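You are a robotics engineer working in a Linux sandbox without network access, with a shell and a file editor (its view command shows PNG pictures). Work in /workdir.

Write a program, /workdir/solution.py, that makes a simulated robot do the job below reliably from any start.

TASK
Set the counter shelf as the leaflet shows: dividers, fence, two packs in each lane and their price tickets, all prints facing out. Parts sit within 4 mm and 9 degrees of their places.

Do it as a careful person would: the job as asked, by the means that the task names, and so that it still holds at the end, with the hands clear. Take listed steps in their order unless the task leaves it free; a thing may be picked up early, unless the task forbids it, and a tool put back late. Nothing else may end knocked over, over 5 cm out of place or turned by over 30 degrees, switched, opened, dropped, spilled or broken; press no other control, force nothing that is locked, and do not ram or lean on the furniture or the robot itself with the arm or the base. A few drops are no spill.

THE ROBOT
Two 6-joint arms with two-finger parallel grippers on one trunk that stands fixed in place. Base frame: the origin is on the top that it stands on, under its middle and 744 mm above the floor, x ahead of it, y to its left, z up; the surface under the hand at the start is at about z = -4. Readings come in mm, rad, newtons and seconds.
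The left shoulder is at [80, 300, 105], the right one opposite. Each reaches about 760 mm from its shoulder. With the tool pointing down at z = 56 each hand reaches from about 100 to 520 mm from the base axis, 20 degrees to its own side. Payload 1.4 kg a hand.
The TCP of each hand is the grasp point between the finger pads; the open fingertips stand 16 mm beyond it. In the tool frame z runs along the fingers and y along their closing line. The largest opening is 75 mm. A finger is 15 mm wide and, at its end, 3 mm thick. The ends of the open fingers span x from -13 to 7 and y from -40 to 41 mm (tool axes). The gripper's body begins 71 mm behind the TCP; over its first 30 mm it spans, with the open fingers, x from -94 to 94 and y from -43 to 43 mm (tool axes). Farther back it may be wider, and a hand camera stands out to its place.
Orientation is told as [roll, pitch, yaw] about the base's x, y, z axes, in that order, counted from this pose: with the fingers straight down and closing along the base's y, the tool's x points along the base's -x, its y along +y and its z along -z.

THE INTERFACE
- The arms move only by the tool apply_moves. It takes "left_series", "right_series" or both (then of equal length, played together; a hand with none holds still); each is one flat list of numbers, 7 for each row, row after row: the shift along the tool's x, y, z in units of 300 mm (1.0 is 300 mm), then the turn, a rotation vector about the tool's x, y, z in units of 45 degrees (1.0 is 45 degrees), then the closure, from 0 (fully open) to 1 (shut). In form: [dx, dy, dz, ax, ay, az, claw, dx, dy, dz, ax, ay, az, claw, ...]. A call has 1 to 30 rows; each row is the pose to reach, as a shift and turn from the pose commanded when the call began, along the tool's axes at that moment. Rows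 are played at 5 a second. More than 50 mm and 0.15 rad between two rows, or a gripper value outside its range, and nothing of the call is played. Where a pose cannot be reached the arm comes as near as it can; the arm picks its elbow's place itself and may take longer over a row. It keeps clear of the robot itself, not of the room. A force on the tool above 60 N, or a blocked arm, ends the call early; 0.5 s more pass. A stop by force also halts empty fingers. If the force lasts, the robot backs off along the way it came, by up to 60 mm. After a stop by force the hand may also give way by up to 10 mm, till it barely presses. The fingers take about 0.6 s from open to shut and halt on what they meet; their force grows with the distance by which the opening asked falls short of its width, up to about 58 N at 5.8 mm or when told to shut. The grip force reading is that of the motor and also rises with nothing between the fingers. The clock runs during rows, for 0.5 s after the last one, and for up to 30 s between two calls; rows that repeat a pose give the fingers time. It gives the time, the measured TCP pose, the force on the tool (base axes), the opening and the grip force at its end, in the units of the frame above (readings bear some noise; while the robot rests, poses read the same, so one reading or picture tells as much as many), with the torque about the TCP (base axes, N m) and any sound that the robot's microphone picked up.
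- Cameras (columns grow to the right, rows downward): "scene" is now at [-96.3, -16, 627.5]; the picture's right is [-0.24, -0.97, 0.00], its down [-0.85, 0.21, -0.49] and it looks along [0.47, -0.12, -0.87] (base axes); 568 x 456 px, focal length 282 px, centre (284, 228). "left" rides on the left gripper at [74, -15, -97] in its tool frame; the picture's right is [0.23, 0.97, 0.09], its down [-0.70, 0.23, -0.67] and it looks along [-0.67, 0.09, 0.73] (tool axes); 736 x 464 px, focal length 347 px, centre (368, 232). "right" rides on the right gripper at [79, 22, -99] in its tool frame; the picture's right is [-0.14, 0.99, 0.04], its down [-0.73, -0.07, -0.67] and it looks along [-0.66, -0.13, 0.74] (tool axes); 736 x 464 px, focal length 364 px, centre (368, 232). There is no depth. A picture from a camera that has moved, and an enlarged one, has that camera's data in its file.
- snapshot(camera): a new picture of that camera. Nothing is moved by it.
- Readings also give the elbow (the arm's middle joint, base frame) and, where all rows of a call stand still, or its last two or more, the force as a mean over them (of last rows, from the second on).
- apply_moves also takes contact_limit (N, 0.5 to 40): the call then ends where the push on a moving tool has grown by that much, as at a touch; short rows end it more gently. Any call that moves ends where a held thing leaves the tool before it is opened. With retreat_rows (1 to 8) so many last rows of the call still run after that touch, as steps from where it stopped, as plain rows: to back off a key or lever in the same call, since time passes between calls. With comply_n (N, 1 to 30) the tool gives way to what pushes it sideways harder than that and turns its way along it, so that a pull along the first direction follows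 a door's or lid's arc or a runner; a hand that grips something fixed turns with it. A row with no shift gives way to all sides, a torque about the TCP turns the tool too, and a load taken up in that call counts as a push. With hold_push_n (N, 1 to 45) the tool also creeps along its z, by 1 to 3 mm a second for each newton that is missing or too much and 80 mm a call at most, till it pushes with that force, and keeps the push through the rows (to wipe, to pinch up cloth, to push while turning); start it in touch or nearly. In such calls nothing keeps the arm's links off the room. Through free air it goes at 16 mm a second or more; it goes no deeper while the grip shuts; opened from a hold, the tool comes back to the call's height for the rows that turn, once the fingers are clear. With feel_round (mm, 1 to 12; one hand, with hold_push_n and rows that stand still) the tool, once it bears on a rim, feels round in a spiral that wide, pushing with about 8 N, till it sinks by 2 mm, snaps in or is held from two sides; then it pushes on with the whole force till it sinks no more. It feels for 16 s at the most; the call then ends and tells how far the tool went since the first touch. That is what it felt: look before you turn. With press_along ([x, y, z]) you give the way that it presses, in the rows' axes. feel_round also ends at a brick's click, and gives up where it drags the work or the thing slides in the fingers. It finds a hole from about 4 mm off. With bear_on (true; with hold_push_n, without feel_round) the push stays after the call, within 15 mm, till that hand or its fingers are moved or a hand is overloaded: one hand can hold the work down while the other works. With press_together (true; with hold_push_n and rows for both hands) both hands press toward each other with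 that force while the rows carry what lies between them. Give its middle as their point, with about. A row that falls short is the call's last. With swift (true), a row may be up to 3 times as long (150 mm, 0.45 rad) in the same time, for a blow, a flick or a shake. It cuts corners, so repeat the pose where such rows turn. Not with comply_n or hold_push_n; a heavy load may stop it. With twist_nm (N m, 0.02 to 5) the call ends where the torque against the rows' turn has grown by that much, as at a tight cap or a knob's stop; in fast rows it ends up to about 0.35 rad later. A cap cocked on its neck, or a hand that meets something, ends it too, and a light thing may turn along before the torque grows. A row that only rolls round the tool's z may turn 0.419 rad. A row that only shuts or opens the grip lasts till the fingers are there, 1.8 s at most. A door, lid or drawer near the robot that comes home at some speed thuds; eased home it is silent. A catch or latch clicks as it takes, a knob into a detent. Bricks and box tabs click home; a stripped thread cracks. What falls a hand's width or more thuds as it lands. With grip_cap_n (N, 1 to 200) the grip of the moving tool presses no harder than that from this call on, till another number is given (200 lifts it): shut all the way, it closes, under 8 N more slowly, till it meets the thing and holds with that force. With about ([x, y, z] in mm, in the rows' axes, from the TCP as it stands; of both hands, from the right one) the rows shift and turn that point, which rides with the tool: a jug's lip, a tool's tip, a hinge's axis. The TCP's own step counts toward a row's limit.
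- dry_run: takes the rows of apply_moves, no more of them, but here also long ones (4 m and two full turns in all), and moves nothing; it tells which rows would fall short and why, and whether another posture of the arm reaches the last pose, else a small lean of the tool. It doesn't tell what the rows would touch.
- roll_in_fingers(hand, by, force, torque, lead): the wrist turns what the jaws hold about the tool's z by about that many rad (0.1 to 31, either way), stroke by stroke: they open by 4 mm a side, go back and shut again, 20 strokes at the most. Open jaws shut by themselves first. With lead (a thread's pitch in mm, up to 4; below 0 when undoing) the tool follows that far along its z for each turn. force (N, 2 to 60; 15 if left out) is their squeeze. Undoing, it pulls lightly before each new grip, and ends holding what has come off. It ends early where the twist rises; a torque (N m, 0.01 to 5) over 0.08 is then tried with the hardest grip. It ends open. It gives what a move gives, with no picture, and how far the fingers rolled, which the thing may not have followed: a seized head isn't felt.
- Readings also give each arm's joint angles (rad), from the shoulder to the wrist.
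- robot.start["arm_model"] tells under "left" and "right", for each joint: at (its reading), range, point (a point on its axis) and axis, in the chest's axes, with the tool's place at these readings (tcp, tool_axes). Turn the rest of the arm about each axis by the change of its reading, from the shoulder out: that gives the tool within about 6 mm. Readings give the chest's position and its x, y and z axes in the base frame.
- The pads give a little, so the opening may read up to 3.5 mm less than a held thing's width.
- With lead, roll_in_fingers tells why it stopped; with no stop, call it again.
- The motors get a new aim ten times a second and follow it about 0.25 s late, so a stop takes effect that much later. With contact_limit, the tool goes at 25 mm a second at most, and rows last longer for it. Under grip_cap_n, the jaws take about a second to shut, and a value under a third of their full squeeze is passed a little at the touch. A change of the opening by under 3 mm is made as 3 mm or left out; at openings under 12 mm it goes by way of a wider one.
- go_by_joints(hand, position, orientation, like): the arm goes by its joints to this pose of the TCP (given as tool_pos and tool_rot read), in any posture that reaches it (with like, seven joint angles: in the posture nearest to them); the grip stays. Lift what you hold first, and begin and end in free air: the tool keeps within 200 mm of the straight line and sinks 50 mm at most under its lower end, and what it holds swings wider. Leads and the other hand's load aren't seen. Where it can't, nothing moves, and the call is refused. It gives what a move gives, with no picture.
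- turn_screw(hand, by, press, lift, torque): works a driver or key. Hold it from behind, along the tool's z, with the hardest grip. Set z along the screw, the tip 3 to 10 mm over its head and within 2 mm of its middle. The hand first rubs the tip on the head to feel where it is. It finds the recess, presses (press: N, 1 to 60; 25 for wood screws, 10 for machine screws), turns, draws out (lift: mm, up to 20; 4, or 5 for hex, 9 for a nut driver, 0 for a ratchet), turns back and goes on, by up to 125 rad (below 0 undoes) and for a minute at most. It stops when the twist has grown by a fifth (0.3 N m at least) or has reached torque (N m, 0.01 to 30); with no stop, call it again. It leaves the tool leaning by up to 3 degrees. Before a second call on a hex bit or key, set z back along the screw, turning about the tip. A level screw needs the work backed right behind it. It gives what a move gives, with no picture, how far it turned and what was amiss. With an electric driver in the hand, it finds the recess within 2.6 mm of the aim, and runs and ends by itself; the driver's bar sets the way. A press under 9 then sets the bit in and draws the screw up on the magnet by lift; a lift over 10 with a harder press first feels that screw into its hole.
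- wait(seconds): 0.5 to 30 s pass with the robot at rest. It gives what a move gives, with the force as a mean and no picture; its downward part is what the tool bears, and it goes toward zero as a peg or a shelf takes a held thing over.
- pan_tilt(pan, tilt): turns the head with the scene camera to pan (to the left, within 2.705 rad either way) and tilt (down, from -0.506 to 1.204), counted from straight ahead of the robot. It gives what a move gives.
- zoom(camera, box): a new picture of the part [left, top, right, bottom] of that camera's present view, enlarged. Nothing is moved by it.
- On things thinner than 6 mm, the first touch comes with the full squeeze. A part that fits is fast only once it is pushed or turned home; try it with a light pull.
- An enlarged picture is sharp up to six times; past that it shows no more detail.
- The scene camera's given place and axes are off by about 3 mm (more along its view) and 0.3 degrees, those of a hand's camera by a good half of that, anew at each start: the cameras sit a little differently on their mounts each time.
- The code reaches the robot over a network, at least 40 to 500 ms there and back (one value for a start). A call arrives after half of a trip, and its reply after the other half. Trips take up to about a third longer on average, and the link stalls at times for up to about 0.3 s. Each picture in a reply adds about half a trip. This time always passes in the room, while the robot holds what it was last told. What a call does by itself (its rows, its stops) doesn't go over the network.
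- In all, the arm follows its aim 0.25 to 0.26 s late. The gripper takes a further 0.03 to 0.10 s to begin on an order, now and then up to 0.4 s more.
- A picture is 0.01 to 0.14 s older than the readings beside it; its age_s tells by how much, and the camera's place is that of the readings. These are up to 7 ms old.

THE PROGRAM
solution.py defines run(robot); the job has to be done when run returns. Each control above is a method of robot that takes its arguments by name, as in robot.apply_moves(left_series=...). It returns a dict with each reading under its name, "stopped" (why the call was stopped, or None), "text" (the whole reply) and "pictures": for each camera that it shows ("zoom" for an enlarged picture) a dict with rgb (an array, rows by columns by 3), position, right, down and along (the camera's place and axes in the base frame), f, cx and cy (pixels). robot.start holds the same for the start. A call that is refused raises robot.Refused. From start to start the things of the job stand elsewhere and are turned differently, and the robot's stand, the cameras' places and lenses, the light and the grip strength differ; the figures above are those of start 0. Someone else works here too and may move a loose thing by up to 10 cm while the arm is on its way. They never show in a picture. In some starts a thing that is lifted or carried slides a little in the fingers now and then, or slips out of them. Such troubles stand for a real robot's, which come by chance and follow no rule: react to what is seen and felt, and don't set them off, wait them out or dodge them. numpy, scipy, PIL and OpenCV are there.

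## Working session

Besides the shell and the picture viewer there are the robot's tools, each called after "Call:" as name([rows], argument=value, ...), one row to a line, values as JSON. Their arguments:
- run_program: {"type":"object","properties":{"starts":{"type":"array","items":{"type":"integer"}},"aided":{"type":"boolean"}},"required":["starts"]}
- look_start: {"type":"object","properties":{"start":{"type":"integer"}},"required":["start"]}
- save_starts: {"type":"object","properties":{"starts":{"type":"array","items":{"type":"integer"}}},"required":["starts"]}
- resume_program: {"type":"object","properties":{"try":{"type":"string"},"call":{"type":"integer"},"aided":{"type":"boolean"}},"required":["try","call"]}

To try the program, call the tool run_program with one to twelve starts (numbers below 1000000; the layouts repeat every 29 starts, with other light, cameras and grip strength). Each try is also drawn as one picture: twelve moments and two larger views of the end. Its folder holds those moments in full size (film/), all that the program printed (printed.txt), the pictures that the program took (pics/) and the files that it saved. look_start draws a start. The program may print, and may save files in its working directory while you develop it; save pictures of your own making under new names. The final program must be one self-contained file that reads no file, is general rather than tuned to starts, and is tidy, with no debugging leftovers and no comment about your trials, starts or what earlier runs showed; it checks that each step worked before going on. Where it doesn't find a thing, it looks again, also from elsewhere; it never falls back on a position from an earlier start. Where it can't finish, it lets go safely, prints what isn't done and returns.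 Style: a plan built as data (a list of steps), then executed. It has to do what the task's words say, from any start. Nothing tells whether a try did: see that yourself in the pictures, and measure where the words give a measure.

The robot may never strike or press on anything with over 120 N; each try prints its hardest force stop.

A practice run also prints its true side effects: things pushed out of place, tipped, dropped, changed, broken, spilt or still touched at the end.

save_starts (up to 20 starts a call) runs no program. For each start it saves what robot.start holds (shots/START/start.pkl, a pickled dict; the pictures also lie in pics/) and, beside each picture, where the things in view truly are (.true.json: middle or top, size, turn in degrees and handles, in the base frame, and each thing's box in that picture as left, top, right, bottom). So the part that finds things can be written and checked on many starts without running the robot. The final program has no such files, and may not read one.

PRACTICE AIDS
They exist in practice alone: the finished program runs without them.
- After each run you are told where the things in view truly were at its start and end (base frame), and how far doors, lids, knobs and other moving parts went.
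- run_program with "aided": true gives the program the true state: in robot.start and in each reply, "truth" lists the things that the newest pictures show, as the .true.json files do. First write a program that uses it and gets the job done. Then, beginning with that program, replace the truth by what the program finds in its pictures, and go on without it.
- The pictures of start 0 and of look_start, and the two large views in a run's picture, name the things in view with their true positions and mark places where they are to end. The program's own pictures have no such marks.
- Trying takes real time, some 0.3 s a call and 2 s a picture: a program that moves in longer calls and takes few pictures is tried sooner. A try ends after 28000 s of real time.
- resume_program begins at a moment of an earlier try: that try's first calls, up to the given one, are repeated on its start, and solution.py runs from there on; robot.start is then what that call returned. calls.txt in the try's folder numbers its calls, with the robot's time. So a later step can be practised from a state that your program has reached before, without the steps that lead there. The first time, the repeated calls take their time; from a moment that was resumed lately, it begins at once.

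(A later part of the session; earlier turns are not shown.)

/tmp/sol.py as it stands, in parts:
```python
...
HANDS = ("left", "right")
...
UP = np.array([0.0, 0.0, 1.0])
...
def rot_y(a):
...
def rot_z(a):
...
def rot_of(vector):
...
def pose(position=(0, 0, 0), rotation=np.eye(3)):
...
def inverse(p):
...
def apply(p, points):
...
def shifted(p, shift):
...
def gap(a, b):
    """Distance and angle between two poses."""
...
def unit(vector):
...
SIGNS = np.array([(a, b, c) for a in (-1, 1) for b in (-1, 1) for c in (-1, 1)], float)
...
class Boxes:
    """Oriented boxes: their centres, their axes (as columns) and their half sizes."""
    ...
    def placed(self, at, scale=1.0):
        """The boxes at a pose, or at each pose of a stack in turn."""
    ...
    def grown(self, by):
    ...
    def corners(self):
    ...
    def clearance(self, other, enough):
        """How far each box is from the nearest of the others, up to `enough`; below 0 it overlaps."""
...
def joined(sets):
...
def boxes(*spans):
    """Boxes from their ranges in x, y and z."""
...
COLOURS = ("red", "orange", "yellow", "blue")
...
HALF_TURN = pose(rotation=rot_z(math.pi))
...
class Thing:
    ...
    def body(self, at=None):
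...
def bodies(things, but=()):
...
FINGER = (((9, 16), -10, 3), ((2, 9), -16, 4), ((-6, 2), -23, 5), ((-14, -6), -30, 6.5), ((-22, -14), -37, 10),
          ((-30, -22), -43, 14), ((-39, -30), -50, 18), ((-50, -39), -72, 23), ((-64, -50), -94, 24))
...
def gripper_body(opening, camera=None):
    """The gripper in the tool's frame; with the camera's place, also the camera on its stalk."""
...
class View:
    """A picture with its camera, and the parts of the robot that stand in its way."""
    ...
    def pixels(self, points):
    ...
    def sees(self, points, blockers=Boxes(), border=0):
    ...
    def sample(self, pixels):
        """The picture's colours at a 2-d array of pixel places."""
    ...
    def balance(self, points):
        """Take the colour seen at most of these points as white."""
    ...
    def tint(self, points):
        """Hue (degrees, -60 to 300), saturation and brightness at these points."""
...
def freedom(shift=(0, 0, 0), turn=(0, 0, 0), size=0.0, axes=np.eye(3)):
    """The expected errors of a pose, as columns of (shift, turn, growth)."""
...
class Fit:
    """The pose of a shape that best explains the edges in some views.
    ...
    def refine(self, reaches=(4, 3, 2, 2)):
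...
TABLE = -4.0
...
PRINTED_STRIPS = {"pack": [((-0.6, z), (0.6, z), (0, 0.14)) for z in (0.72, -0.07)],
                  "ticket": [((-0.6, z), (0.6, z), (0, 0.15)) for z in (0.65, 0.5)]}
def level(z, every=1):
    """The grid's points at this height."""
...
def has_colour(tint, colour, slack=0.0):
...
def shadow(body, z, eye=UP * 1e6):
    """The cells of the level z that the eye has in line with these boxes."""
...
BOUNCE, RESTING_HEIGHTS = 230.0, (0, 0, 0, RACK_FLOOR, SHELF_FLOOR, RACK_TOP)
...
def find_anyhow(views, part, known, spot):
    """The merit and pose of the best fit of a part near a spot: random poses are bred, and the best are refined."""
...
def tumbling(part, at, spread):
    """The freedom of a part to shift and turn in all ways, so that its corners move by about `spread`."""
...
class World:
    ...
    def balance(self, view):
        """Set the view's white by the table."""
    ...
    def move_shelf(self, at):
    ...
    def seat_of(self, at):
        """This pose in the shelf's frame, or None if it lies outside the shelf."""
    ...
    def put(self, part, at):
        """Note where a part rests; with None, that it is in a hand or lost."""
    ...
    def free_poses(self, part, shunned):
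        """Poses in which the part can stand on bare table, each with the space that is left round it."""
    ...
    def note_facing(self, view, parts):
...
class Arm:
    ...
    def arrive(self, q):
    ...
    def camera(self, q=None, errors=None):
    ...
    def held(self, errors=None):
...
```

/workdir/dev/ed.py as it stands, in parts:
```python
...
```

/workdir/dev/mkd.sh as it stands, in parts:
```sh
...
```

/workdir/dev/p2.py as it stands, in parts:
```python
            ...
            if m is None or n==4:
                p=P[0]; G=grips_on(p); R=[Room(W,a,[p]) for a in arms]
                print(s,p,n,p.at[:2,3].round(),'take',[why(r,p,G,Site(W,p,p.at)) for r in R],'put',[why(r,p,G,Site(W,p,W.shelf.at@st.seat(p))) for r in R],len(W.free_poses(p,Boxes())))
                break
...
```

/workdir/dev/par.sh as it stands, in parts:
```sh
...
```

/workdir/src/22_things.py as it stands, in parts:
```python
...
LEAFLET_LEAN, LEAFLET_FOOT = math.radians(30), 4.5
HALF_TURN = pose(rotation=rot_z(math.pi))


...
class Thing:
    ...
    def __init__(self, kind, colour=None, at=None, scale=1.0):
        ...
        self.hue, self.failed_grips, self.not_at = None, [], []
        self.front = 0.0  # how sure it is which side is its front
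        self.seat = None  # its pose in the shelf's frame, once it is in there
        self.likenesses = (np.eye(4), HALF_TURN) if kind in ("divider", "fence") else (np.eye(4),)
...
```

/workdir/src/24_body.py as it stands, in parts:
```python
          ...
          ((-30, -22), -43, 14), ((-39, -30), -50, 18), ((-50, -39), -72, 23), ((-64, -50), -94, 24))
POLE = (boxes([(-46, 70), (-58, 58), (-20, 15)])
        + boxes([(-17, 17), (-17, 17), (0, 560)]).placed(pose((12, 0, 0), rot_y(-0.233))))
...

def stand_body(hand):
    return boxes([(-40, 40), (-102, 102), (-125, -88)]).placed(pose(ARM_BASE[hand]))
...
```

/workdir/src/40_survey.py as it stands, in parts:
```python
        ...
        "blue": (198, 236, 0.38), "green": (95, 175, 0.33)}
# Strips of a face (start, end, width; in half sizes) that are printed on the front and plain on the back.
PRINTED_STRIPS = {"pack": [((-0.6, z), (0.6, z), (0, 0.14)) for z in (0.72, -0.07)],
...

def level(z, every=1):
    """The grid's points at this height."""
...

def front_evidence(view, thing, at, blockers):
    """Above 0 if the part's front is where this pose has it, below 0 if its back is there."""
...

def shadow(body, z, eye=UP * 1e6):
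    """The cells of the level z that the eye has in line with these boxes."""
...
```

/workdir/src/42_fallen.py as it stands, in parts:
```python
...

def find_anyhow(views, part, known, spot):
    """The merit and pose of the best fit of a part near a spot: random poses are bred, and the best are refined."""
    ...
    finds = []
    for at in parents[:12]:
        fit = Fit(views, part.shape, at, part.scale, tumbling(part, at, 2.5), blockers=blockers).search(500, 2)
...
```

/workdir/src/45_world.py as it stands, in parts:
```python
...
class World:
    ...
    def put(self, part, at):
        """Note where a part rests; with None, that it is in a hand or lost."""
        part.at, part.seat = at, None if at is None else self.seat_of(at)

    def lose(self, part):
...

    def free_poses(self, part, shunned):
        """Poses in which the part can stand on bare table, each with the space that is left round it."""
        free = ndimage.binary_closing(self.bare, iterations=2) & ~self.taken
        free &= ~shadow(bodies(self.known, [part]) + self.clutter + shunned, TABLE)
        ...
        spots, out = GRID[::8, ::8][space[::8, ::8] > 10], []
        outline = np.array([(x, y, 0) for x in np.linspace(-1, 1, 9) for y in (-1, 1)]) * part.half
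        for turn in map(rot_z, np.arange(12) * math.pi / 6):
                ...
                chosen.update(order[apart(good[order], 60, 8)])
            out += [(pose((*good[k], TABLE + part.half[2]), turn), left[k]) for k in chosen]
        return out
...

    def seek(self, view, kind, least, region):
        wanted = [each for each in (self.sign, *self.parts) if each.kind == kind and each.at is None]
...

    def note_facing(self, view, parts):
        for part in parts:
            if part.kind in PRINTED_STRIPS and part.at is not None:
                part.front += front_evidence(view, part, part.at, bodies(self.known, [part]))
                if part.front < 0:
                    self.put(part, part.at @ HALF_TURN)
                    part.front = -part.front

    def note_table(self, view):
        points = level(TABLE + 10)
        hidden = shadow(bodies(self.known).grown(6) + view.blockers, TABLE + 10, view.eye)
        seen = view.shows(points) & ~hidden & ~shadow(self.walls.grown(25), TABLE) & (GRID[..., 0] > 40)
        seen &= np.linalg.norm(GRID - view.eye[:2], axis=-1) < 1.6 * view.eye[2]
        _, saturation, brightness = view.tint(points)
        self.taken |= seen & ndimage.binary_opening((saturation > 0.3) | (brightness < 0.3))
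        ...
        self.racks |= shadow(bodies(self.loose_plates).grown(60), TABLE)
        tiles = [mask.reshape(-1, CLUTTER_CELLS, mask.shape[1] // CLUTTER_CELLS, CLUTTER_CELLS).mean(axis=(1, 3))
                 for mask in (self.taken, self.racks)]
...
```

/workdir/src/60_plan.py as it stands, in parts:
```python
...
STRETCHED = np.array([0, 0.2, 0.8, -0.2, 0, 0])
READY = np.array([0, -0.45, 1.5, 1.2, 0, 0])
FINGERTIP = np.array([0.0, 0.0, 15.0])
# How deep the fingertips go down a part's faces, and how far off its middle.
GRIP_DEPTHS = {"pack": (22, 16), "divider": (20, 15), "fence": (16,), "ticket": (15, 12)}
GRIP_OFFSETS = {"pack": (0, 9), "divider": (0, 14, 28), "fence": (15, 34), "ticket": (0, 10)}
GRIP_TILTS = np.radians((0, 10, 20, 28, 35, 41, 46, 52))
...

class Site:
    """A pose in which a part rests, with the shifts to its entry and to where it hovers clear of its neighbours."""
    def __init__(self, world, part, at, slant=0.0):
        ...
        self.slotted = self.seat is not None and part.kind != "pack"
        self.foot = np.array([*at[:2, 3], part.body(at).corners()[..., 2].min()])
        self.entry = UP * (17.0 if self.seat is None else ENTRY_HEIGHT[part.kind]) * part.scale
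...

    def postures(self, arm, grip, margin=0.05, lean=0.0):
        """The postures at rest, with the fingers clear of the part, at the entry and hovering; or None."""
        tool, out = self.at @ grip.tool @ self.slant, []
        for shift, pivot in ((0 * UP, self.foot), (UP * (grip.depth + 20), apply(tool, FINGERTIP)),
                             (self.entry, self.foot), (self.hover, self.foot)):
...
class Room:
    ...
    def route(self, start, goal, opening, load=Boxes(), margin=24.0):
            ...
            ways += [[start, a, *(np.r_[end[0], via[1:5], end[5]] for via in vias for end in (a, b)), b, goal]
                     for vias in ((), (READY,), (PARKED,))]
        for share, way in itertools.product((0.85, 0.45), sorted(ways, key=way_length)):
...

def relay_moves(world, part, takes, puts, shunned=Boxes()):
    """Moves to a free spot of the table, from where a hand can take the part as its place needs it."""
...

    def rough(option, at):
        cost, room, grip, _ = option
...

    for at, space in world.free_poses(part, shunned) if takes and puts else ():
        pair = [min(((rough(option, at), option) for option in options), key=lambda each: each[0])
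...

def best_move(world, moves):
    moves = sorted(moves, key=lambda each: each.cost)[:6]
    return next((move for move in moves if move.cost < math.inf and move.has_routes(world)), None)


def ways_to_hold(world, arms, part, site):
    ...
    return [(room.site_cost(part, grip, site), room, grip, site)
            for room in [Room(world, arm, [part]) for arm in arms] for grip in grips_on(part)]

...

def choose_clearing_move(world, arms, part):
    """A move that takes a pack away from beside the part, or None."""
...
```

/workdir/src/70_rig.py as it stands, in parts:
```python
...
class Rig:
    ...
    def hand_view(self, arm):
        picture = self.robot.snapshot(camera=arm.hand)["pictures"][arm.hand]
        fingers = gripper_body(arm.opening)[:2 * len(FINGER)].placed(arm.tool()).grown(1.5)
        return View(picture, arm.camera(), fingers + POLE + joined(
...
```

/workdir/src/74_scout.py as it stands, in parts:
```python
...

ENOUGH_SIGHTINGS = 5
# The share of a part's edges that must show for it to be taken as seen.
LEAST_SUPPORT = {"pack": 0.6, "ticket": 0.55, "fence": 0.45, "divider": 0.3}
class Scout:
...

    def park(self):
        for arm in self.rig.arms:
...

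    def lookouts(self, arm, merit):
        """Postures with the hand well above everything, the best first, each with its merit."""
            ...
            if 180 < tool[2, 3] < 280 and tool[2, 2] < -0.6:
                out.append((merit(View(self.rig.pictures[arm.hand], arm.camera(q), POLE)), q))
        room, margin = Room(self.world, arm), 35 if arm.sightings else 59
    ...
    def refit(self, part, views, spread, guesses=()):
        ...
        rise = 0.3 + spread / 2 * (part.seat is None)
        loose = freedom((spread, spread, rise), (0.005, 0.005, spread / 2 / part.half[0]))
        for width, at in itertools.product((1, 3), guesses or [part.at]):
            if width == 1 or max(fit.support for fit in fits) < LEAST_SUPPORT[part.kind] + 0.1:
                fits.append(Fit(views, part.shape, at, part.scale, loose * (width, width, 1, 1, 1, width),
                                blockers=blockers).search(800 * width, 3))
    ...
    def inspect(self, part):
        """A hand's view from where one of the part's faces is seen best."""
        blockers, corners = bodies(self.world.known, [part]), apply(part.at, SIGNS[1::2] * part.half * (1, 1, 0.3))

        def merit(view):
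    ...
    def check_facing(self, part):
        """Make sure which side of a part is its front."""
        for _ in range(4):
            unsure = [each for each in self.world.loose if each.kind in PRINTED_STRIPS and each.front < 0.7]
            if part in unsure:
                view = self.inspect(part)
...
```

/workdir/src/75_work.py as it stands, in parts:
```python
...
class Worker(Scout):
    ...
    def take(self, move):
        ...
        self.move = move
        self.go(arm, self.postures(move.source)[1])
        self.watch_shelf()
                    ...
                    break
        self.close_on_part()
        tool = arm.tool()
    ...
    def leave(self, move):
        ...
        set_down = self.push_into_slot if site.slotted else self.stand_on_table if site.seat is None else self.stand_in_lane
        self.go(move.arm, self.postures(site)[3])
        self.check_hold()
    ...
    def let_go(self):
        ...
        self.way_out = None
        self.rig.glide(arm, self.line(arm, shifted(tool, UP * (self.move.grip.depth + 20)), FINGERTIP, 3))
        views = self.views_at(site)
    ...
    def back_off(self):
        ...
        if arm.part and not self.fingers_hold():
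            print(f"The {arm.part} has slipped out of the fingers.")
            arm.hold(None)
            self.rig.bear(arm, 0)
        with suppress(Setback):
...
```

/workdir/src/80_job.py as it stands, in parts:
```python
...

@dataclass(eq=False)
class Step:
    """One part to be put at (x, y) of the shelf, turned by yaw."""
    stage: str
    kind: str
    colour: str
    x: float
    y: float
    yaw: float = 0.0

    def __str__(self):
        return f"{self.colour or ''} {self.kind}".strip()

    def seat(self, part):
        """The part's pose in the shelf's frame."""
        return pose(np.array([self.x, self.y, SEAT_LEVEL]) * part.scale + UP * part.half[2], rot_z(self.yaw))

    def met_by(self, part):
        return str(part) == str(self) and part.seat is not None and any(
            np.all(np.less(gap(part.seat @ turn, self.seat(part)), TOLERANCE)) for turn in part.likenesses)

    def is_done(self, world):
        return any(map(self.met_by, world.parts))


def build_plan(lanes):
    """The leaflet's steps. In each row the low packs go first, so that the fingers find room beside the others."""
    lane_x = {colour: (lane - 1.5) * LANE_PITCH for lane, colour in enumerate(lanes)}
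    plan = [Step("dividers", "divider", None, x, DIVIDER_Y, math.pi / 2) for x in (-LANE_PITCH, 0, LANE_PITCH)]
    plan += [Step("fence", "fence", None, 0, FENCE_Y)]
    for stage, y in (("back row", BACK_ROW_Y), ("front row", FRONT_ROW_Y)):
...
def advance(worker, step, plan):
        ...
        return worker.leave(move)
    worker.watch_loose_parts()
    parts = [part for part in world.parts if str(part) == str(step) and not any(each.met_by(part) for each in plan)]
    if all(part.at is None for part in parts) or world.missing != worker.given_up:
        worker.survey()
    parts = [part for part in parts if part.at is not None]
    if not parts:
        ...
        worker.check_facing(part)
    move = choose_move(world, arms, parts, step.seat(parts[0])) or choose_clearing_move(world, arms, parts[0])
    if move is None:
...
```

```bash
cd /workdir && cat > /tmp/e.py <<'E'
from ed import *
# things
sub('22','''HALF_TURN = pose(rotation=rot_z(math.pi))
''','''HALF_TURN, HEADSTAND = pose(rotation=rot_z(math.pi)), pose(rotation=rot_y(math.pi))
# The turns in which a box rests on a face: upright, lying on each of its sides, and on its head.
RESTS = [np.eye(3), *(turn(side * math.pi / 2).round() for turn in (rot_x, rot_y) for side in (-1, 1)),
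         HEADSTAND[:3, :3].round()]


def rest_of(at):
    return max(RESTS, key=lambda rest: rest[2] @ at[2, :3])


def lean_of(at):
    """The turn that would lay the uppermost face of a box in this pose level."""
    return np.cross(at[:3, :3] @ rest_of(at)[2], UP)
''')
sub('22','''        self.front = 0.0  # how sure it is which side is its front
''','''        self.front, self.top = 0.0, math.inf  # how sure it is which side is its front, and which its top
        self.last = None  # where it was before it got lost
''')
# survey
sub('40','''def front_evidence(view, thing, at, blockers):''','''def top_evidence(view, thing, at, blockers):
    """Above 0 if the part's top is where this pose has it: the lower half of a face bears a pale label."""
    eye = apply(inverse(at), view.eye)
    lattice = np.array(list(itertools.product(np.linspace(-0.6, 0.6, 14), [np.sign(eye[1])], np.linspace(0.3, 0.7, 5))))
    halves = apply(at, np.array([lattice, lattice * (1, 1, -1)]) * thing.half)
    seen = view.sees(halves.reshape(-1, 3), blockers.grown(1.0)).reshape(2, -1).all(axis=0)
    upper, lower = (has_colour(view.tint(halves), thing.paint, 4) & seen).mean(axis=1)
    return float(2.5 * (upper - lower) * (abs(unit(eye)[1]) > 0.2))


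def front_evidence(view, thing, at, blockers):''')
# fallen
sub('42','def find_anyhow(views, part, known, spot):','def find_anyhow(views, part, known, spot, guesses):')
sub('42','for at in parents[:12]:','for at in [*guesses, *parents[:12]]:')
# world
sub('45','''        part.at, part.seat = at, None if at is None else self.seat_of(at)
''','''        part.last, part.at, part.seat = part.at, at, None if at is None else self.seat_of(at)
''')
span('45','    def free_poses','        free = ndi','''    def free_poses(self, part, rest, shunned):
        """Poses in which the part can rest so on bare table, each with the space that is left round it."""
        half = np.abs(rest) @ part.half
''')
sub('45','for y in (-1, 1)]) * part.half','for y in (-1, 1)]) * half')
sub('45','TABLE + part.half[2]), turn)','TABLE + half[2]), turn @ rest)')
sub('45','''    def seek(self, view''','''    def take_in_fallen(self, part, at):
        """Note a part that was found with any face up."""
        if at[2, 2] < -0.7:
            at = at @ HEADSTAND
        if np.linalg.norm(lean_of(at)) < 0.08:
            at = pose(at[:3, 3], rot_of(lean_of(at)) @ at[:3, :3])
        self.put(part, at)
        self.taken &= self.racks | ~shadow(part.body().grown(30), TABLE)
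        self.note_clutter()

    def seek(self, view''')
span('45','    def note_facing','    def note_table','''    def note_facing(self, view, parts):
        for part in parts:
            if part.kind in PRINTED_STRIPS and part.at is not None:
                blockers = bodies(self.known, [part])
                part.top += top_evidence(view, part, part.at, blockers)
                if part.top < 0:
                    self.put(part, part.at @ HEADSTAND)
                    part.top, part.front = -part.top, 0.0
                part.front += front_evidence(view, part, part.at, blockers)
                if part.front < 0:
                    self.put(part, part.at @ HALF_TURN)
                    part.front = -part.front

''')
sub('45','''        tiles = [mask.reshape(''','''        self.note_clutter()

    def note_clutter(self):
        """Stand boxes wherever something unknown is on the table."""
        tiles = [mask.reshape(''')
# plan
sub('60','''READY = np.array([0, -0.45, 1.5, 1.2, 0, 0])
''','''READY = np.array([0, -0.45, 1.5, 1.2, 0, 0])
CARRYING = np.array([0, -0.12, 1.35, 1.45, 0, 0])
''')
sub('60','for vias in ((), (READY,), (PARKED,))]','for vias in ((), (CARRYING,), (READY,), (PARKED,))]')
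sub('60','"pack": (0, 9), "divider"','"pack": (0, 9, 22), "divider"')
span('60','@dataclass(eq=False)\nclass Grip','class Site','''@dataclass(eq=False)
class Grip:
    tool: np.ndarray  # the tool's pose in the part's frame
    width: float
    cost: float

    def suits(self, part, rest):
        """Whether the hand is above the part and clear of the table, when the part rests so."""
        tool = pose(UP * (np.abs(rest) @ part.half), rest) @ self.tool
        return tool[2, 2] < -0.55 and gripper_body(self.width).placed(tool).corners()[..., 2].min() > 2


def grips_on(part, rest):
    """The grips from above on a part that rests so."""
    half, out = np.abs(rest) @ part.half, []
    for closing, flip, tilt, offset, depth in itertools.product(
            np.flatnonzero(half[:2] < (32 if part.kind == "pack" else 3)), (-1, 1), {*GRIP_TILTS, *-GRIP_TILTS},
            {side * offset for offset in GRIP_OFFSETS[part.kind] for side in (-1, 1)}, GRIP_DEPTHS[part.kind]):
        y, along = flip * np.eye(3)[closing], np.eye(3)[1 - closing]
        z = along * math.sin(tilt) - UP * math.cos(tilt)
        tip = along * (offset + 7 * math.sin(tilt)) + UP * (half[2] - depth)
        tool = pose(rotation=rest.T) @ pose(tip - FINGERTIP[2] * z, np.column_stack([np.cross(y, z), y, z]))
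        cost = 1.5 * tilt ** 2 + abs(offset) / 30 + (GRIP_DEPTHS[part.kind][0] - depth) / 8
        cost += sum(gap(tool, failed.tool)[1] < 0.3 for failed in part.failed_grips)
        if abs(offset) < half[1 - closing] - 8 and part.body(inverse(tool)).clearance(PALM, 4)[0] > 3:
            out.append(Grip(tool, 2 * half[closing], cost))
    return out


''')
sub('24','''POLE = (''','''PALM = boxes([(-94, 8), (-43, 43), (-90, -64)])
POLE = (''')
sub('60','''        self.foot = np.array([*at''','''        self.upper = at[:3, :3] @ rest_of(at)[2]  # the way that its uppermost face looks
        self.level = max(part.body(at).corners()[0] @ self.upper)
        self.foot = np.array([*at''')
sub('60','''    def postures(self, arm, grip, margin=0.05''','''    def way_out(self, grip, beyond=20.0):
        """The shift that takes the fingertips so far beyond the part."""
        return self.upper * (self.level + beyond - apply(self.at @ grip.tool, FINGERTIP) @ self.upper)

    def postures(self, arm, grip, margin=0.05''')
sub('60','(UP * (grip.depth + 20), apply(tool, FINGERTIP))','(self.way_out(grip), apply(tool, FINGERTIP))')
span('60','def relay_moves','    def rough','''def relay_moves(world, part, takes, puts, rest=RESTS[0], shunned=Boxes()):
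    """Moves to a free spot of the table, where the part rests so that it can be taken in a grip of `puts`."""
    takes = best_of_each_sort(take for take in takes if take[0] < math.inf and take[2].suits(part, rest))
    puts, guesses = best_of_each_sort(puts), []

''')
sub('60','world.free_poses(part, shunned)','world.free_poses(part, rest, shunned)')
sub('60','for grip in grips_on(part)]','for grip in grips_on(part, rest_of(site.at))]')
span('60','def choose_clearing_move',None,'''def choose_rolling_move(world, arms, part):
    """A move that lays a fallen part where it can be taken so as to be stood up, or None."""
    if rest_of(part.at) is RESTS[0]:
        return None
    takes, rooms, moves = ways_to_take(world, arms, part), [Room(world, arm, [part]) for arm in arms], []
    for rest in RESTS[1:-1]:
        grips = [grip for grip in grips_on(part, rest) if grip.suits(part, rest) and grip.suits(part, RESTS[0])]
        moves += relay_moves(world, part, takes, [(grip.cost, room, grip, None) for room in rooms for grip in grips], rest)
    return best_move(world, moves)


def choose_clearing_move(world, arms, part):
    """A move that takes a pack away from beside the part, or None."""
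    packs = [each for each in world.loose if each.kind == "pack" and each is not part and gap(each.at, part.at)[0] < 150]
    for pack in sorted(packs, key=lambda each: gap(each.at, part.at)[0]):
        takes = ways_to_take(world, arms, pack)
        move = best_move(world, relay_moves(world, pack, takes, takes, shunned=boxes([(-130, 130)] * 3).placed(part.at)))
        if move:
            return move
    return None


def choose_way_aside(world, begun):
    """The best move that leaves a held part on the table, upright if it can be."""
    holds = begun.present_hold(world)
    return first_of(best_move(world, relay_moves(world, begun.part, holds, holds, rest)) for rest in RESTS)


def choose_next_move(world, arms, parts, seat):
    """A move toward having one of these parts at the seat; one that is amiss in the shelf goes first."""
    groups = [group for group in ([part for part in parts if part.seat is not None], parts) if group]
    return (first_of(choose_move(world, arms, group, seat) for group in groups)
            or first_of(choose(world, arms, part) for choose in (choose_rolling_move, choose_clearing_move) for part in parts))
''')
sub('60','''def best_move(world, moves):
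    moves = sorted(moves, key=lambda each: each.cost)[:6]
    return next((move for move in moves if move.cost < math.inf and move.has_routes(world)), None)
''','''def first_of(moves):
    return next(filter(None, moves), None)


def best_move(world, moves):
    moves = sorted(moves, key=lambda each: each.cost)[:6]
    return first_of(move for move in moves if move.cost < math.inf and move.has_routes(world))
''')
sub('80','move = choose_move(world, arms, parts, step.seat(parts[0])) or choose_clearing_move(world, arms, parts[0])','move = choose_next_move(world, arms, parts, step.seat(parts[0]))')
sub('80','''    worker.watch_loose_parts()
''','''    worker.watch_loose_parts()
    for part in world.missing:
        if part.last is not None:
            worker.hunt(part)
''')
# scout
sub('74','''    def lookouts(self, arm, merit):''','''    def hunt(self, part):
        """Look for a lost part round where it was last, from more and more sides, till two finds agree."""
        world, spot, finds = self.world, np.array([*part.last[:2, 3], TABLE + 20]), []
        part.last, part.front, part.top = None, 0.0, 0.0
        self.park()
        views = [world.balance(self.rig.close_view(Boxes(spot, np.eye(3), (BOUNCE, BOUNCE, 20))))]
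        for _ in range(5):
            points = part.body(finds).grown(8).corners()[0] if finds else self.random.normal(spot, (80, 80, 0), (60, 3))
            views.append(self.look_anew(points, views))
            merit, at = find_anyhow(views, part, world.known, spot, finds)
            if merit > 0.55 and finds and gap(finds[0], at)[0] < 6:
                world.take_in_fallen(part, at)
                break
            finds = [at] * (merit > 0.3)
        for other in world.loose:
            if gap(other.at, pose(spot))[0] < BOUNCE:
                self.refit(other, views, 1.5)
        for view in views:
            world.note_facing(view, [part])

    def look_anew(self, points, views):
        """A hand's view of these points, from a side from which the earlier views haven't shown them."""
        blockers = bodies(self.world.known)
        earlier = [(unit(view.eye - points), view.sees(points, blockers)) for view in views]

        def merit(view):
            sights = view.eye - points
            news = np.prod([np.where(seen, np.linalg.norm(unit(sights) - sight, axis=1).clip(max=0.8), 1)
                            for sight, seen in earlier], axis=0)
            return np.mean(view.sees(points, blockers, 40) * news / np.linalg.norm(sights, axis=1))

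        return self.look(self.go_to_lookout(merit))

    def lookouts(self, arm, merit):''')
sub('74','''                out.append((merit(View(self.rig.pictures[arm.hand], arm.camera(q), POLE)), q))''',
'''                fingers = fingers_body(arm.opening).placed(tool)
                out.append((merit(View(self.rig.pictures[arm.hand], arm.camera(q), POLE + fingers)), q))''')
sub('70','gripper_body(arm.opening)[:2 * len(FINGER)].placed','fingers_body(arm.opening).placed')
sub('24','''def stand_body(hand):''','''def fingers_body(opening):
    return gripper_body(opening)[:2 * len(FINGER)]


def stand_body(hand):''')
sub('74','''    def park(self):''','''    def arrive(self, arm, goal):
        """Go to a posture among the things. If the shelf looks amiss from there, make way for the scene camera."""
        self.go(arm, goal)
        self.watch_shelf()
        shelf, blockers = self.world.shelf, bodies(self.world.parts) + arm.load().placed(arm.tool()).grown(2.5)
        fit = Fit([self.look(arm)], shelf.shape, shelf.at, shelf.scale, freedom((1, 1, 1)), blockers=blockers).refine()
        if fit.seen > 100 and fit.support < 0.5:
            self.park()
            self.watch_shelf()
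            self.go(arm, goal)

    def park(self):''')
sub('74','''        loose = freedom((spread, spread, rise), (0.005, 0.005, spread / 2 / part.half[0]))
''','''        loose = freedom((spread, spread, rise), (0.005, 0.005, spread / 2 / part.half[0]))
        if np.linalg.norm(lean_of(part.at)) > 0.06:
            loose = tumbling(part, part.at, 0.7 * spread)
''')
sub('74','''        blockers, corners = bodies(self.world.known, [part]), apply(part.at, SIGNS[1::2] * part.half * (1, 1, 0.3))
''','''        corners = apply(part.at, SIGNS[1::2] * part.half * (1, 1, 0.3 if part.top > SURE else -0.6))
        blockers = bodies(self.world.known, [part])
''')
span('74','        """Make sure which side of a part is its front."""','            if part in unsure','''        """Make sure which side of a part is its front, and which its top."""
        for _ in range(4):
            unsure = [each for each in self.world.loose if each.kind in PRINTED_STRIPS and min(each.front, each.top) < SURE]
''')
sub('74','ENOUGH_SIGHTINGS = 5\n','ENOUGH_SIGHTINGS, SURE = 5, 0.7\n')
# work
span('75','        self.go(arm, self.postures(move.source)[1])','        self.close_on_part()','''        self.arrive(arm, self.postures(move.source)[1])
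        self.open_at(move.source)
        self.find_again(3.5)
        self.way_out, aim = move.source.way_out(grip), grip.tool @ move.source.slant
        for shift, across in ((move.source.way_out(grip, 6), 2), (0 * UP, 1.3)):
            for _ in range(3):
                self.rig.settle(arm, self.line(arm, shifted(part.at @ aim, shift), FINGERTIP, 4))
                self.find_again(1.5)
                off = np.abs((inverse(arm.tool()) @ shifted(part.at @ aim, shift))[:3, 3]) / (3, across, 2.5)
                if off.max() < 1:
                    break
            if off.max() > 3:
                raise Setback(f"the fingers don't get round the {part}")
''')
sub('75','        self.go(move.arm, self.postures(site)[3])','        self.arrive(move.arm, self.postures(site)[3])')
sub('75','shifted(tool, UP * (self.move.grip.depth + 20))','shifted(tool, site.way_out(self.move.grip))')
sub('75','''            print(f"The {arm.part} has slipped out of the fingers.")
''','''            print(f"The {arm.part} has slipped out of the fingers.")
            arm.part.last = arm.tool() @ arm.held()
''')
sub('dev/p2.py','G=grips_on(p)','G=grips_on(p,RESTS[0])'); sub('dev/p2.py','free_poses(p,Boxes())','free_poses(p,RESTS[0],Boxes())')
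E
PYTHONPATH=dev python /tmp/e.py && dev/mkd.sh && cat dev/lib.py | head -20 && cat > dev/t1.py <<'E'
from f2 import *
R={}
for n,(s,c) in enumerate(cases()):
    if n%2: continue
    p,known,views=build(c)
    for t in known:
        if t.kind=='pack':
            for v in views:
                e=top_evidence(v,t,t.at,bodies(known,[t]))
                if e: R.setdefault((t.colour,int(np.sign(apply(inverse(t.at),v.eye)[1]))),[]).append(e)
for k in sorted(R): print(k,len(R[k]),np.percentile(R[k],[0,3,10,50,90]).round(2).tolist())
E
python dev/t1.py
```

```text
import sys,glob,os,time; sys.path.insert(0,'/workdir/dev'); os.chdir('/workdir')
from ld import *
for _f in sorted(glob.glob('/workdir/src/*.py')): exec(compile(open(_f).read(),_f,'exec'))
np.set_printoptions(precision=2,suppress=True,linewidth=200)
def draw(view,pts,im=None,col=(255,0,255),k=1):
    if im is None: im=cv2.resize(view.rgb.clip(0,255).astype(np.uint8),None,fx=k,fy=k,interpolation=cv2.INTER_CUBIC)
    for u in (view.pixels(pts)+.5)*k-.5: cv2.circle(im,tuple(np.rint(u*16).astype(int).clip(-1e6,1e6).astype(int)),10,col,-1,cv2.LINE_AA,4)
    return im
def scat(x,y,c=None,w=260,h=200,title=''):
    im=np.full((h,w,3),255,np.uint8); x=np.array(x,float); y=np.array(y,float); cv2.rectangle(im,(0,0),(w-1,h-1),(0,0,0))
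    fx=lambda v:int(10+(v-x.min())/(np.ptp(x)+1e-9)*(w-20)); fy=lambda v:int(h-18-(v-y.min())/(np.ptp(y)+1e-9)*(h-36))
    cv2.line(im,(fx(0),0),(fx(0),h),(200,200,200)) if x.min()<0<x.max() else 0; cv2.line(im,(0,fy(0)),(w,fy(0)),(200,200,200)) if y.min()<0<y.max() else 0
    for i in range(len(x)): cv2.circle(im,(fx(x[i]),fy(y[i])),2,(255,0,0) if c is None or c[i]>0 else (0,0,255),-1)
    cv2.putText(im,f'{title} y {y.min():.1f}..{y.max():.1f}',(3,12),0,.4,(0,0,0)); cv2.putText(im,f'x {x.min():.2f}..{x.max():.2f}',(3,h-4),0,.4,(0,0,0)); return im
def wire(view,B,im,col=(255,0,255),k=1):
    for c in B.corners():
        if view.local(c)[:,2].min()<10: continue
        u=((view.pixels(c)+.5)*k-.5)*16
        for i in range(8):
            for b in (1,2,4):
('blue', -1) 15 [0.04, 0.07, 0.14, 0.64, 1.29]
('blue', 1) 28 [0.32, 0.52, 0.67, 1.95, 2.5]
('orange', -1) 21 [-1.82, -1.74, -1.43, -0.86, -0.39]
('orange', 1) 18 [-1.82, -1.27, -0.4, 2.5, 2.5]
('red', -1) 24 [0.11, 0.11, 0.13, 0.95, 1.63]
('red', 1) 21 [-0.25, -0.06, 0.18, 2.25, 2.5]
('yellow', -1) 24 [1.07, 1.17, 1.38, 2.43, 2.5]
('yellow', 1) 14 [0.14, 0.25, 0.69, 2.36, 2.5]
```

```bash
cd /workdir && cat > dev/t2.py <<'E'
from f2 import *
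R={}
for n,(s,c) in enumerate(cases()):
    p,known,views=build(c)
    for t in known:
        if t.kind=='pack':
            for v in views:
                eye=apply(inverse(t.at),v.eye); sd=np.sign(eye[1])
                g=np.stack(np.meshgrid(np.linspace(-1,1,52)*-sd,[sd],np.linspace(1,-1,86),indexing='ij'),-1)[:,0].transpose(1,0,2)
                P=apply(t.at,g*t.half); seen=v.sees(P[5:-8:3,8:-8:3].reshape(-1,3),bodies(known,[t]))
                if seen.mean()>.97 and abs(unit(eye)[1])>.25:
                    R.setdefault((t.colour,int(sd)),[]).append((v.f*abs(eye[1])/(eye@eye),s,v.sample(v.pixels(P)),v.white))
pickle.dump(R,open('dev/cache/faces.pkl','wb'))
rows=[]
for k in sorted(R):
    L=list({e[1]:e for e in sorted(R[k],key=lambda e:e[0])}.values())[-7:]; print(k,len(R[k]),len(L))
    rows.append(np.hstack([e[2] for e in L]+[np.zeros((86,52,3))]*(7-len(L))))
im=np.vstack([np.hstack(rows[i:i+2]) for i in range(0,8,2)])
cv2.imwrite('v/a.png',cv2.resize(im.astype(np.uint8),None,fx=2,fy=2,interpolation=cv2.INTER_CUBIC)[:,:,::-1])
E
python dev/t2.py
```

```text
('blue', -1) 25 7
('blue', 1) 40 7
('orange', -1) 21 7
('orange', 1) 22 7
('red', -1) 27 7
('red', 1) 17 7
('yellow', -1) 32 7
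('yellow', 1) 14 5
```

View /workdir/v/a.png

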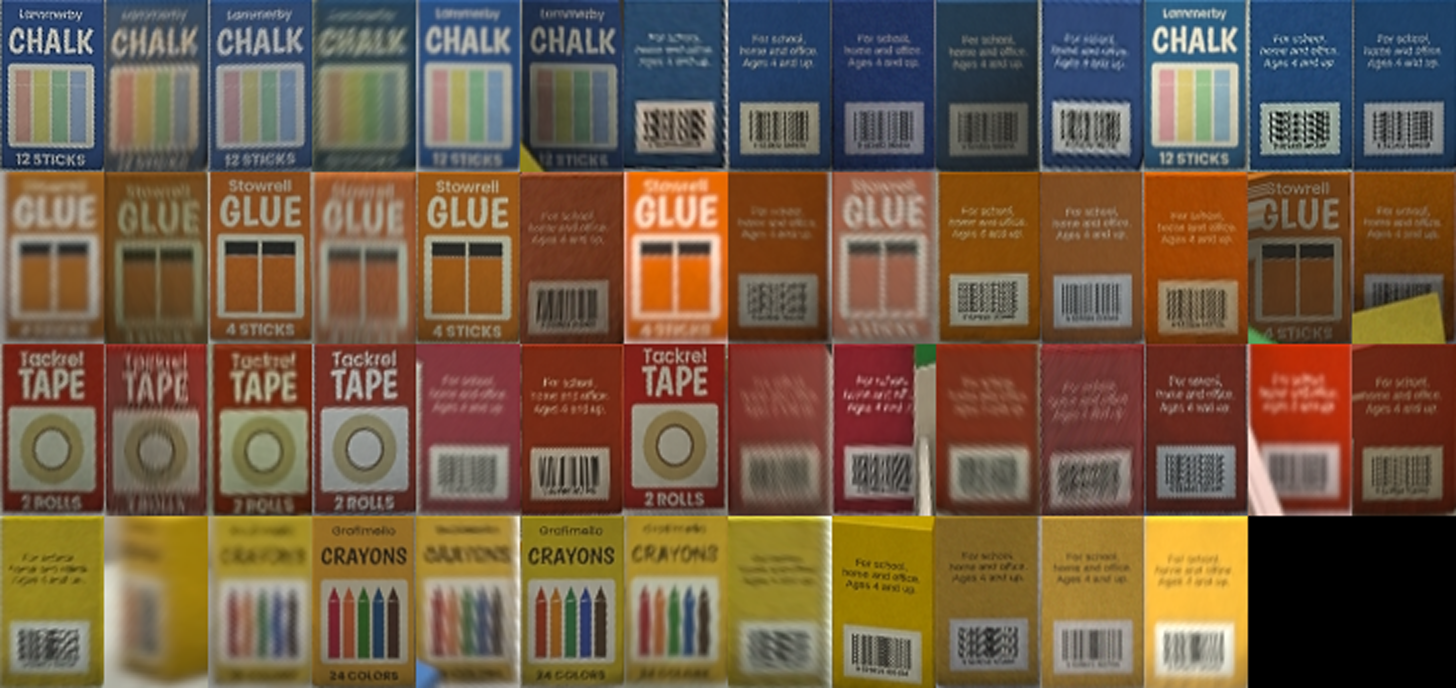

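```bash
cd /workdir && cat > dev/t3.py <<'E'
from lib import *
R=pickle.load(open('dev/cache/faces.pkl','rb'))
z=np.linspace(1,-1,86); x=np.abs(np.linspace(-1,1,52))<.6
def band(im,a,b): return im[(z>a)&(z<b)][:,x]
def F(im,w,col):
    out=[]
    for a,b in((.28,.62),(.1,.62)):
        u,l=band(im,a,b),band(im,-b,-a)
        f=lambda r:np.std(r.mean(1)-r.mean((0,1)))+1
        out.append(math.log(f(u)/f(l)))
    m=band(im,-.1,.1); out.append(math.log(np.std(m-ndimage.gaussian_filter1d(m,3.2,axis=1))/(m.mean()+10)/.035))
    own=np.median(np.r_[band(im,.72,.92),band(im,-.92,-.72)].reshape(-1,3),0)
    f=lambda r:np.linalg.norm(r-own,axis=-1).mean()+2
    out.append(math.log(f(band(im,-.36,-.27))/f(band(im,.27,.36))))
    return out
for col in COLOURS:
    A=np.array([F(e[2],e[3],col) for k in R if k[0]==col for e in R[k] if e[0]>.45])
    for nm,sel in(('front',A[:,2]>-.2),('back',A[:,2]<=-.2)):
        print(col,nm,sel.sum(),*[np.percentile(A[sel,j],[0,10,50,100]).round(1) for j in range(A.shape[1])])
E
python dev/t3.py
```

```text
red front 16 [0.3 0.9 1.2 1.2] [-0.6  1.   1.1  1.3] [0.  0.5 1.  1.4] [-0.2  0.1  0.5  1.1]
red back 9 [-0.4 -0.4 -0.   0.6] [-0.8 -0.7 -0.7 -0.5] [-1.7 -1.4 -1.2 -0.6] [0.9 1.  1.2 1.9]
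orange front 12 [1.1 1.3 1.7 2. ] [1.7 1.8 2.1 2.3] [1.1 1.3 1.6 1.9] [-0.1  0.1  0.2  0.6]
orange back 10 [-0.9 -0.7 -0.   0.6] [-0.9 -0.8 -0.7 -0.7] [-1.4 -1.3 -1.  -0.3] [0.7 0.8 1.2 1.5]
yellow front 14 [1.2 1.4 1.7 2. ] [1.8 1.8 2.  2.4] [1.9 1.9 2.2 2.3] [-0.1  0.   0.4  0.7]
yellow back 9 [-1.1 -1.  -0.6  0.3] [-1.3 -1.3 -1.  -0.9] [-2.  -1.6 -1.  -0.8] [0.4 0.4 1.4 1.8]
blue front 10 [1.6 1.7 1.9 2. ] [1.5 1.5 1.7 1.9] [0.1 0.2 0.5 0.8] [0.7 0.7 1.  2.1]
blue back 26 [-0.5 -0.2  0.2  0.6] [-0.8 -0.8 -0.6 -0.2] [-1.7 -1.4 -1.1 -0.3] [0.7 0.9 1.  1.7]
```

```bash
cd /workdir && cat > /tmp/e.py <<'E'
from ed import *
span('40','# Strips of a face','def level','''# Bands of a face (from and to, in half heights) that are printed on the front and plain on the back.
PRINTED_BANDS = {"pack": ((0.72, 0.86), (-0.07, 0.07)), "ticket": ((0.65, 0.8), (0.5, 0.65))}


''')
span('40','def top_evidence','def shadow','''class Face:
    """The front or the back of a part, whichever is turned to a view."""

    def __init__(self, view, part, blockers):
        self.view, self.part, self.blockers = view, part, blockers.grown(1.0)
        self.eye = apply(inverse(part.at), view.eye)
        self.side = np.sign(self.eye[1])

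    def band(self, low, high, rows):
        """The colours along some lines across the face, or None if they are not all in sight."""
        lines = [[(x, self.side, z) for x in np.linspace(-0.6, 0.6, 40)] for z in np.linspace(low, high, rows)]
        points = apply(self.part.at, np.array(lines) * self.part.half)
        in_sight = abs(unit(self.eye)[1]) > 0.2 and self.view.sees(points.reshape(-1, 3), self.blockers).all()
        return self.view.sample(self.view.pixels(points)) if in_sight else None

    def ink(self, low, high):
        """From -1 for a plain band to 1 for a printed one."""
        rgb = self.band(low, high, 4)
        if rgb is None:
            return 0.0
        detail = np.std(rgb - ndimage.gaussian_filter1d(rgb, 4, axis=1)) / (rgb.mean() + 10)
        return np.clip(math.log(detail / 0.035 + 1e-3), -1, 1)

    def front_evidence(self):
        """Above 0 if the part's front is where its pose has it, below 0 if its back is there."""
        pixels_per_mm = self.view.f * abs(self.eye[1]) / (self.eye @ self.eye)
        return -self.side * min(pixels_per_mm, 2.0) * sum(self.ink(*band) for band in PRINTED_BANDS[self.part.kind])

    def top_evidence(self):
        """Above 0 if the part's top is where its pose has it.

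        A pack's front has its lines of print above the middle, and its back has a label below it, as a ticket has.
        """
        halves = self.band(0.1, 0.62, 22), self.band(-0.62, -0.1, 22)
        if any(half is None for half in halves):
            return 0.0
        if self.part.kind == "ticket":
            upper, lower = (half.min(axis=2).mean() + 10 for half in halves)
            return np.clip(2 * math.log(lower / upper), -1, 1)
        upper, lower = (half.mean(axis=1).std(axis=0).mean() + 1 for half in halves)
        return 1.5 * self.ink(-0.07, 0.07) * np.clip(math.log(upper / lower), -1, 1)


''')
sub('45','top_evidence(view, part, part.at, blockers)','Face(view, part, blockers).top_evidence()')
sub('45','front_evidence(view, part, part.at, blockers)','Face(view, part, blockers).front_evidence()')
sub('45','PRINTED_STRIPS','PRINTED_BANDS'); sub('74','PRINTED_STRIPS','PRINTED_BANDS')
E
PYTHONPATH=dev python /tmp/e.py && dev/mkd.sh && cat > dev/t1.py <<'E'
from f2 import *
R={}
for n,(s,c) in enumerate(cases()):
    if s=='5': continue
    p,known,views=build(c)
    for t in known:
        if t.colour:
            for v in views:
                e=Face(v,t,bodies(known,[t])).top_evidence()
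                if e: R.setdefault(str(t),[]).append(e)
for k in sorted(R): print(k,len(R[k]),np.percentile(R[k],[0,3,10,25,50,90]).round(2).tolist())
E
python dev/t1.py; cat > dev/p3.py <<'E'
from p1 import *
for s in map(int,sys.argv[1:]):
  o=f'{s}:'
  for rep in range(2):
    W,arms=setup(s); rnd=np.random.default_rng(s+rep*1000+int(os.environ.get('SEED',0))*100)
    for a in arms: a.errors[:6]=rnd.normal(size=6)*.025; a.errors[8:11]=rnd.normal(size=3)*4
    plan=build_plan(W.lanes); k=rnd.integers(4,12)
    for st in plan[:k+1]:
        p=[p for p in W.parts if str(p)==str(st) and p.seat is None][0]; src=p.at
        if st is not plan[k]: p.seat=st.seat(p); W.move_shelf(W.shelf.at)
    ri=rnd.integers(1,6); rest=RESTS[ri]; p.at=None
    while True:
        at=pose((*(src[:2,3]+rnd.normal(size=2)*60),TABLE+(np.abs(rest)@p.half)[2]),rot_z(rnd.uniform(0,7))@rest)
        if p.body(at).clearance(bodies(W.known)+W.clutter+W.walls+POLE+joined(map(pillar_body,HANDS)),9)[0]>0: break
    W.take_in_fallen(p,at); t0=time.time(); o+=f' {at[:2,3].round()} r{ri}'
    for n in range(7):
        m=choose_next_move(W,arms,[p],st.seat(p))
        if m is None: o+=' NONE'; break
        W.put(m.part,m.target.at); o+=' '+('c' if m.part is not p else 'S' if m.target.seat is not None else str([r is rest_of(p.at) for r in RESTS].index(True)))+f'({m.cost:.0f})'
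        for a in arms: a.q=PARKED
        m.arm.q=m.target.postures(m.arm,m.grip,.05)[1]
        if m.target.seat is not None: break
    o+=f' {time.time()-t0:.0f}s |'
  print(o,flush=True)
E
dev/par.sh w1 | grep -E "OFF|FLIP|MISS|rror"; timeout 400 dev/par.sh p3
```

```text
blue pack 64 [-0.91, 0.0, 0.2, 0.57, 0.8, 1.17]
blue ticket 34 [-0.59, -0.52, -0.48, -0.39, -0.29, -0.16]
orange pack 42 [0.16, 0.27, 0.68, 1.08, 1.38, 1.5]
orange ticket 38 [-0.44, -0.44, -0.41, -0.3, -0.2, 0.14]
red pack 44 [-0.35, 0.01, 0.43, 0.72, 1.08, 1.5]
red ticket 40 [-0.56, -0.51, -0.47, -0.35, -0.19, 0.04]
yellow pack 50 [-0.49, 0.58, 1.36, 1.5, 1.5, 1.5]
yellow ticket 40 [-0.73, -0.56, -0.38, -0.24, 0.06, 0.61]
0 B 10 [427.0, 377.0] 35  MISS(yellow ticket) MISS(blue ticket)
5 B 11 [495.0, 607.0] 62  OFF(blue pack 14 -178)
7 B 13 [355.0, 419.0] 128  MISS(red pack)
19 B 12 [421.0, 301.0] 65  MISS(orange pack)
24 B 12 [547.0, 414.0] 114  OFF(blue pack 4 17)
25 B 10 [359.0, 379.0] 75  OFF(divider 17 -1)
0: [ 320. -282.] r2 2(6) 0(7) S(2) 6s | [ 230. -602.] r4 0(7) S(1) 5s |
1: [250. 359.] r2 2(6) 0(10) S(0) 6s | [354. 250.] r1 1(8) 0(9) S(1) 8s |
2: [226. 208.] r2 2(5) 0(5) S(1) 7s | [ 242. -500.] r1 1(4) 0(6) S(1) 8s |
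3: [ 342. -533.] r4 4(4) 4(4) 4(4) 4(4) 4(4) 4(4) 4(4) 27s | [  17. -673.] r5 0(3) S(1) 5s |
4: [453. 296.] r1 1(5) 0(7) S(1) 6s | [ 405. -163.] r4 4(4) 4(3) 4(3) 4(3) 4(3) 4(3) 4(3) 17s |
5: [488.  37.] r4 0(12) S(1) 4s | [ 391. -168.] r4 4(4) 0(5) S(0) 6s |
6: [ 418. -464.] r4 4(5) 4(4) 0(4) S(1) 9s | [ 283. -258.] r3 0(6) S(1) 4s |
7: [ 85. 167.] r4 4(6) 0(5) S(1) 8s | [-14. 155.] r5 S(2) 2s |
8: [ 116. -125.] r4 4(6) 0(5) S(1) 8s | [ 354. -245.] r2 0(5) S(1) 3s |
9: [ 421. -364.] r2 0(4) S(0) 4s | [73. 99.] r2 0(9) S(2) 4s |
10: [209. 277.] r1 c(2) 1(7) 1(6) 1(6) 1(6) 1(6) 1(6) 24s | [ 481. -254.] r1 1(5) S(2) 5s |
11: [ 189. -598.] r5 S(1) 1s | [ 125. -181.] r3 3(6) 0(8) S(1) 7s |
12: [  83. -116.] r2 2(6) 0(5) S(1) 8s | [431. -21.] r1 1(10) S(5) 10s |
13: [ 353. -333.] r2 2(7) 2(4) 0(8) S(1) 11s | [457.  22.] r2 2(5) 0(4) S(0) 7s |
14: [107. -22.] r5 S(0) 2s | [ -52. -689.] r3 3(4) 3(4) 3(3) 3(3) 3(3) 3(3) 3(3) 19s |
15: [504. 228.] r2 2(4) 0(3) S(0) 6s | [134. 129.] r5 S(2) 1s |
16: [ 313. -379.] r5 S(3) 1s | [ 490. -377.] r3 0(7) S(1) 4s |
17: [ 111. -594.] r1 1(6) 0(5) S(0) 6s | [388.  65.] r1 0(6) S(2) 4s |
18: [487. 272.] r4 0(5) S(0) 4s | [ 365. -246.] r5 0(3) S(1) 4s |
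19: [ 59. 110.] r4 4(6) 0(5) S(1) 9s | [ 154. -442.] r5 0(3) S(1) 3s |
20: [489.  -2.] r2 NONE 5s | [374. 231.] r2 0(9) S(1) 4s |
21: [ 435. -156.] r5 0(3) S(1) 4s | [455. -99.] r1 1(7) S(2) 7s |
22: [473. 371.] r2 2(4) 2(4) 2(4) 2(4) 2(4) 2(4) 2(4) 21s | [249. 485.] r5 S(1) 1s |
23: [ 374. -489.] r4 4(4) 0(7) S(2) 6s | [433. -96.] r2 NONE 4s |
24: [485. 144.] r1 1(7) S(1) 4s | [397. 174.] r4 4(4) 0(4) S(0) 6s |
25: [ 117. -174.] r2 2(7) 2(5) 2(5) 2(5) 2(5) 2(5) 2(5) 32s | [312. 221.] r5 0(3) S(1) 3s |
26: [ 432. -466.] r2 2(6) 0(10) 0(3) S(1) 9s | [ 401. -400.] r3 0(9) S(2) 4s |
27: [355. 473.] r4 4(4) 0(3) S(0) 5s | [ 440. -174.] r5 0(3) S(0) 4s |
28: [ 604. -289.] r4 NONE 2s | [ 402. -266.] r2 0(8) S(2) 3s |
```

```bash
cd /workdir && python - <<'E'
import re
s=open('dev/p3.py').read()
s=s.replace("W.take_in_fallen(p,at);","W.take_in_fallen(p,at); W.put(p,at);")
s=s.replace("        if m is None: o+=' NONE'; break\n","""        if os.environ.get('V') and (n==3 or m is None):
            T=[t for t in ways_to_take(W,arms,p) if t[0]<math.inf]; U=[t for t in T if t[2].suits(p,RESTS[0])]; print(s,p.at[:3,3],len(T),len(U),len(W.free_poses(p,RESTS[0],Boxes())))
            for c,r,g,_ in best_of_each_sort(U):
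                F=[a for a,_ in W.free_poses(p,RESTS[0],Boxes()) if r.arm.reach(a@g.tool,.2) is not None]
                print('  ',r.arm.hand,round(c,1),g.tool[:3,2],apply(g.tool,FINGERTIP),len(F),sum(r.site_cost(p,g,Site(W,p,a))<99 for a in F[:40]))
            break
        if m is None: o+=' NONE'; break
""")
open('dev/p3.py','w').write(s)
E
export OMP_NUM_THREADS=1; (V=1 python dev/p3.py 3 4 10 20 > /tmp/a &  V=1 python dev/p3.py 22 23 25 28; wait; cat /tmp/a)
```

```text
22 [160.   528.    13.89] 173 19 246
   left 0.1 [ 0.   -0.82 -0.57] [  0.     1.89 -26.02] 65 0
22: [473. 371.] r2 2(4) 2(4) 2(4) 12s | [249. 485.] r5 1(8) S(4) 6s |
23 [433.5  -96.11  14.74] 0 0 232
23: [ 374. -489.] r4 4(4) 0(7) S(2) 6s | [433. -96.] r2 6s |
25 [128.  -48.   15.2] 128 22 260
   right 0.5 [ 0.   -0.69 -0.72] [  0.     3.2  -27.04] 48 6
25: [ 117. -174.] r2 2(7) 2(5) 2(5) 20s | [312. 221.] r5 4(5) 0(6) S(1) 8s |
28 [ 604.02 -289.5    21.29] 0 0 244
28: [ 604. -289.] r4 3s | [ 402. -266.] r2 0(8) S(2) 3s |
3 [128.    16.    22.33] 192 28 192
   right 0.0 [ 0.75  0.   -0.66] [-10.33   0.    -4.59] 21 4
3 [  17.04 -673.06   43.73] 156 0 192
3: [ 342. -533.] r4 4(4) 4(4) 4(4) 16s | [  17. -673.] r5 3s |
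4 [ 352.  -384.    24.1] 98 34 236
   right 0.0 [ 0.82  0.   -0.57] [-6.1   0.   -4.02] 37 0
4: [453. 296.] r1 1(5) 0(7) S(1) 6s | [ 405. -163.] r4 4(4) 4(3) 4(3) 11s |
10 [144.    16.    14.03] 183 23 216
   left 0.4 [ 0.    0.82 -0.57] [ 0.   -2.03  4.98] 38 8
10: [209. 277.] r1 c(2) 1(7) 1(6) 16s | [ 481. -254.] r1 1(5) S(2) 6s |
20 [488.89  -1.82  14.63] 0 0 214
20: [489.  -2.] r2 7s | [374. 231.] r2 0(9) S(1) 4s |
```

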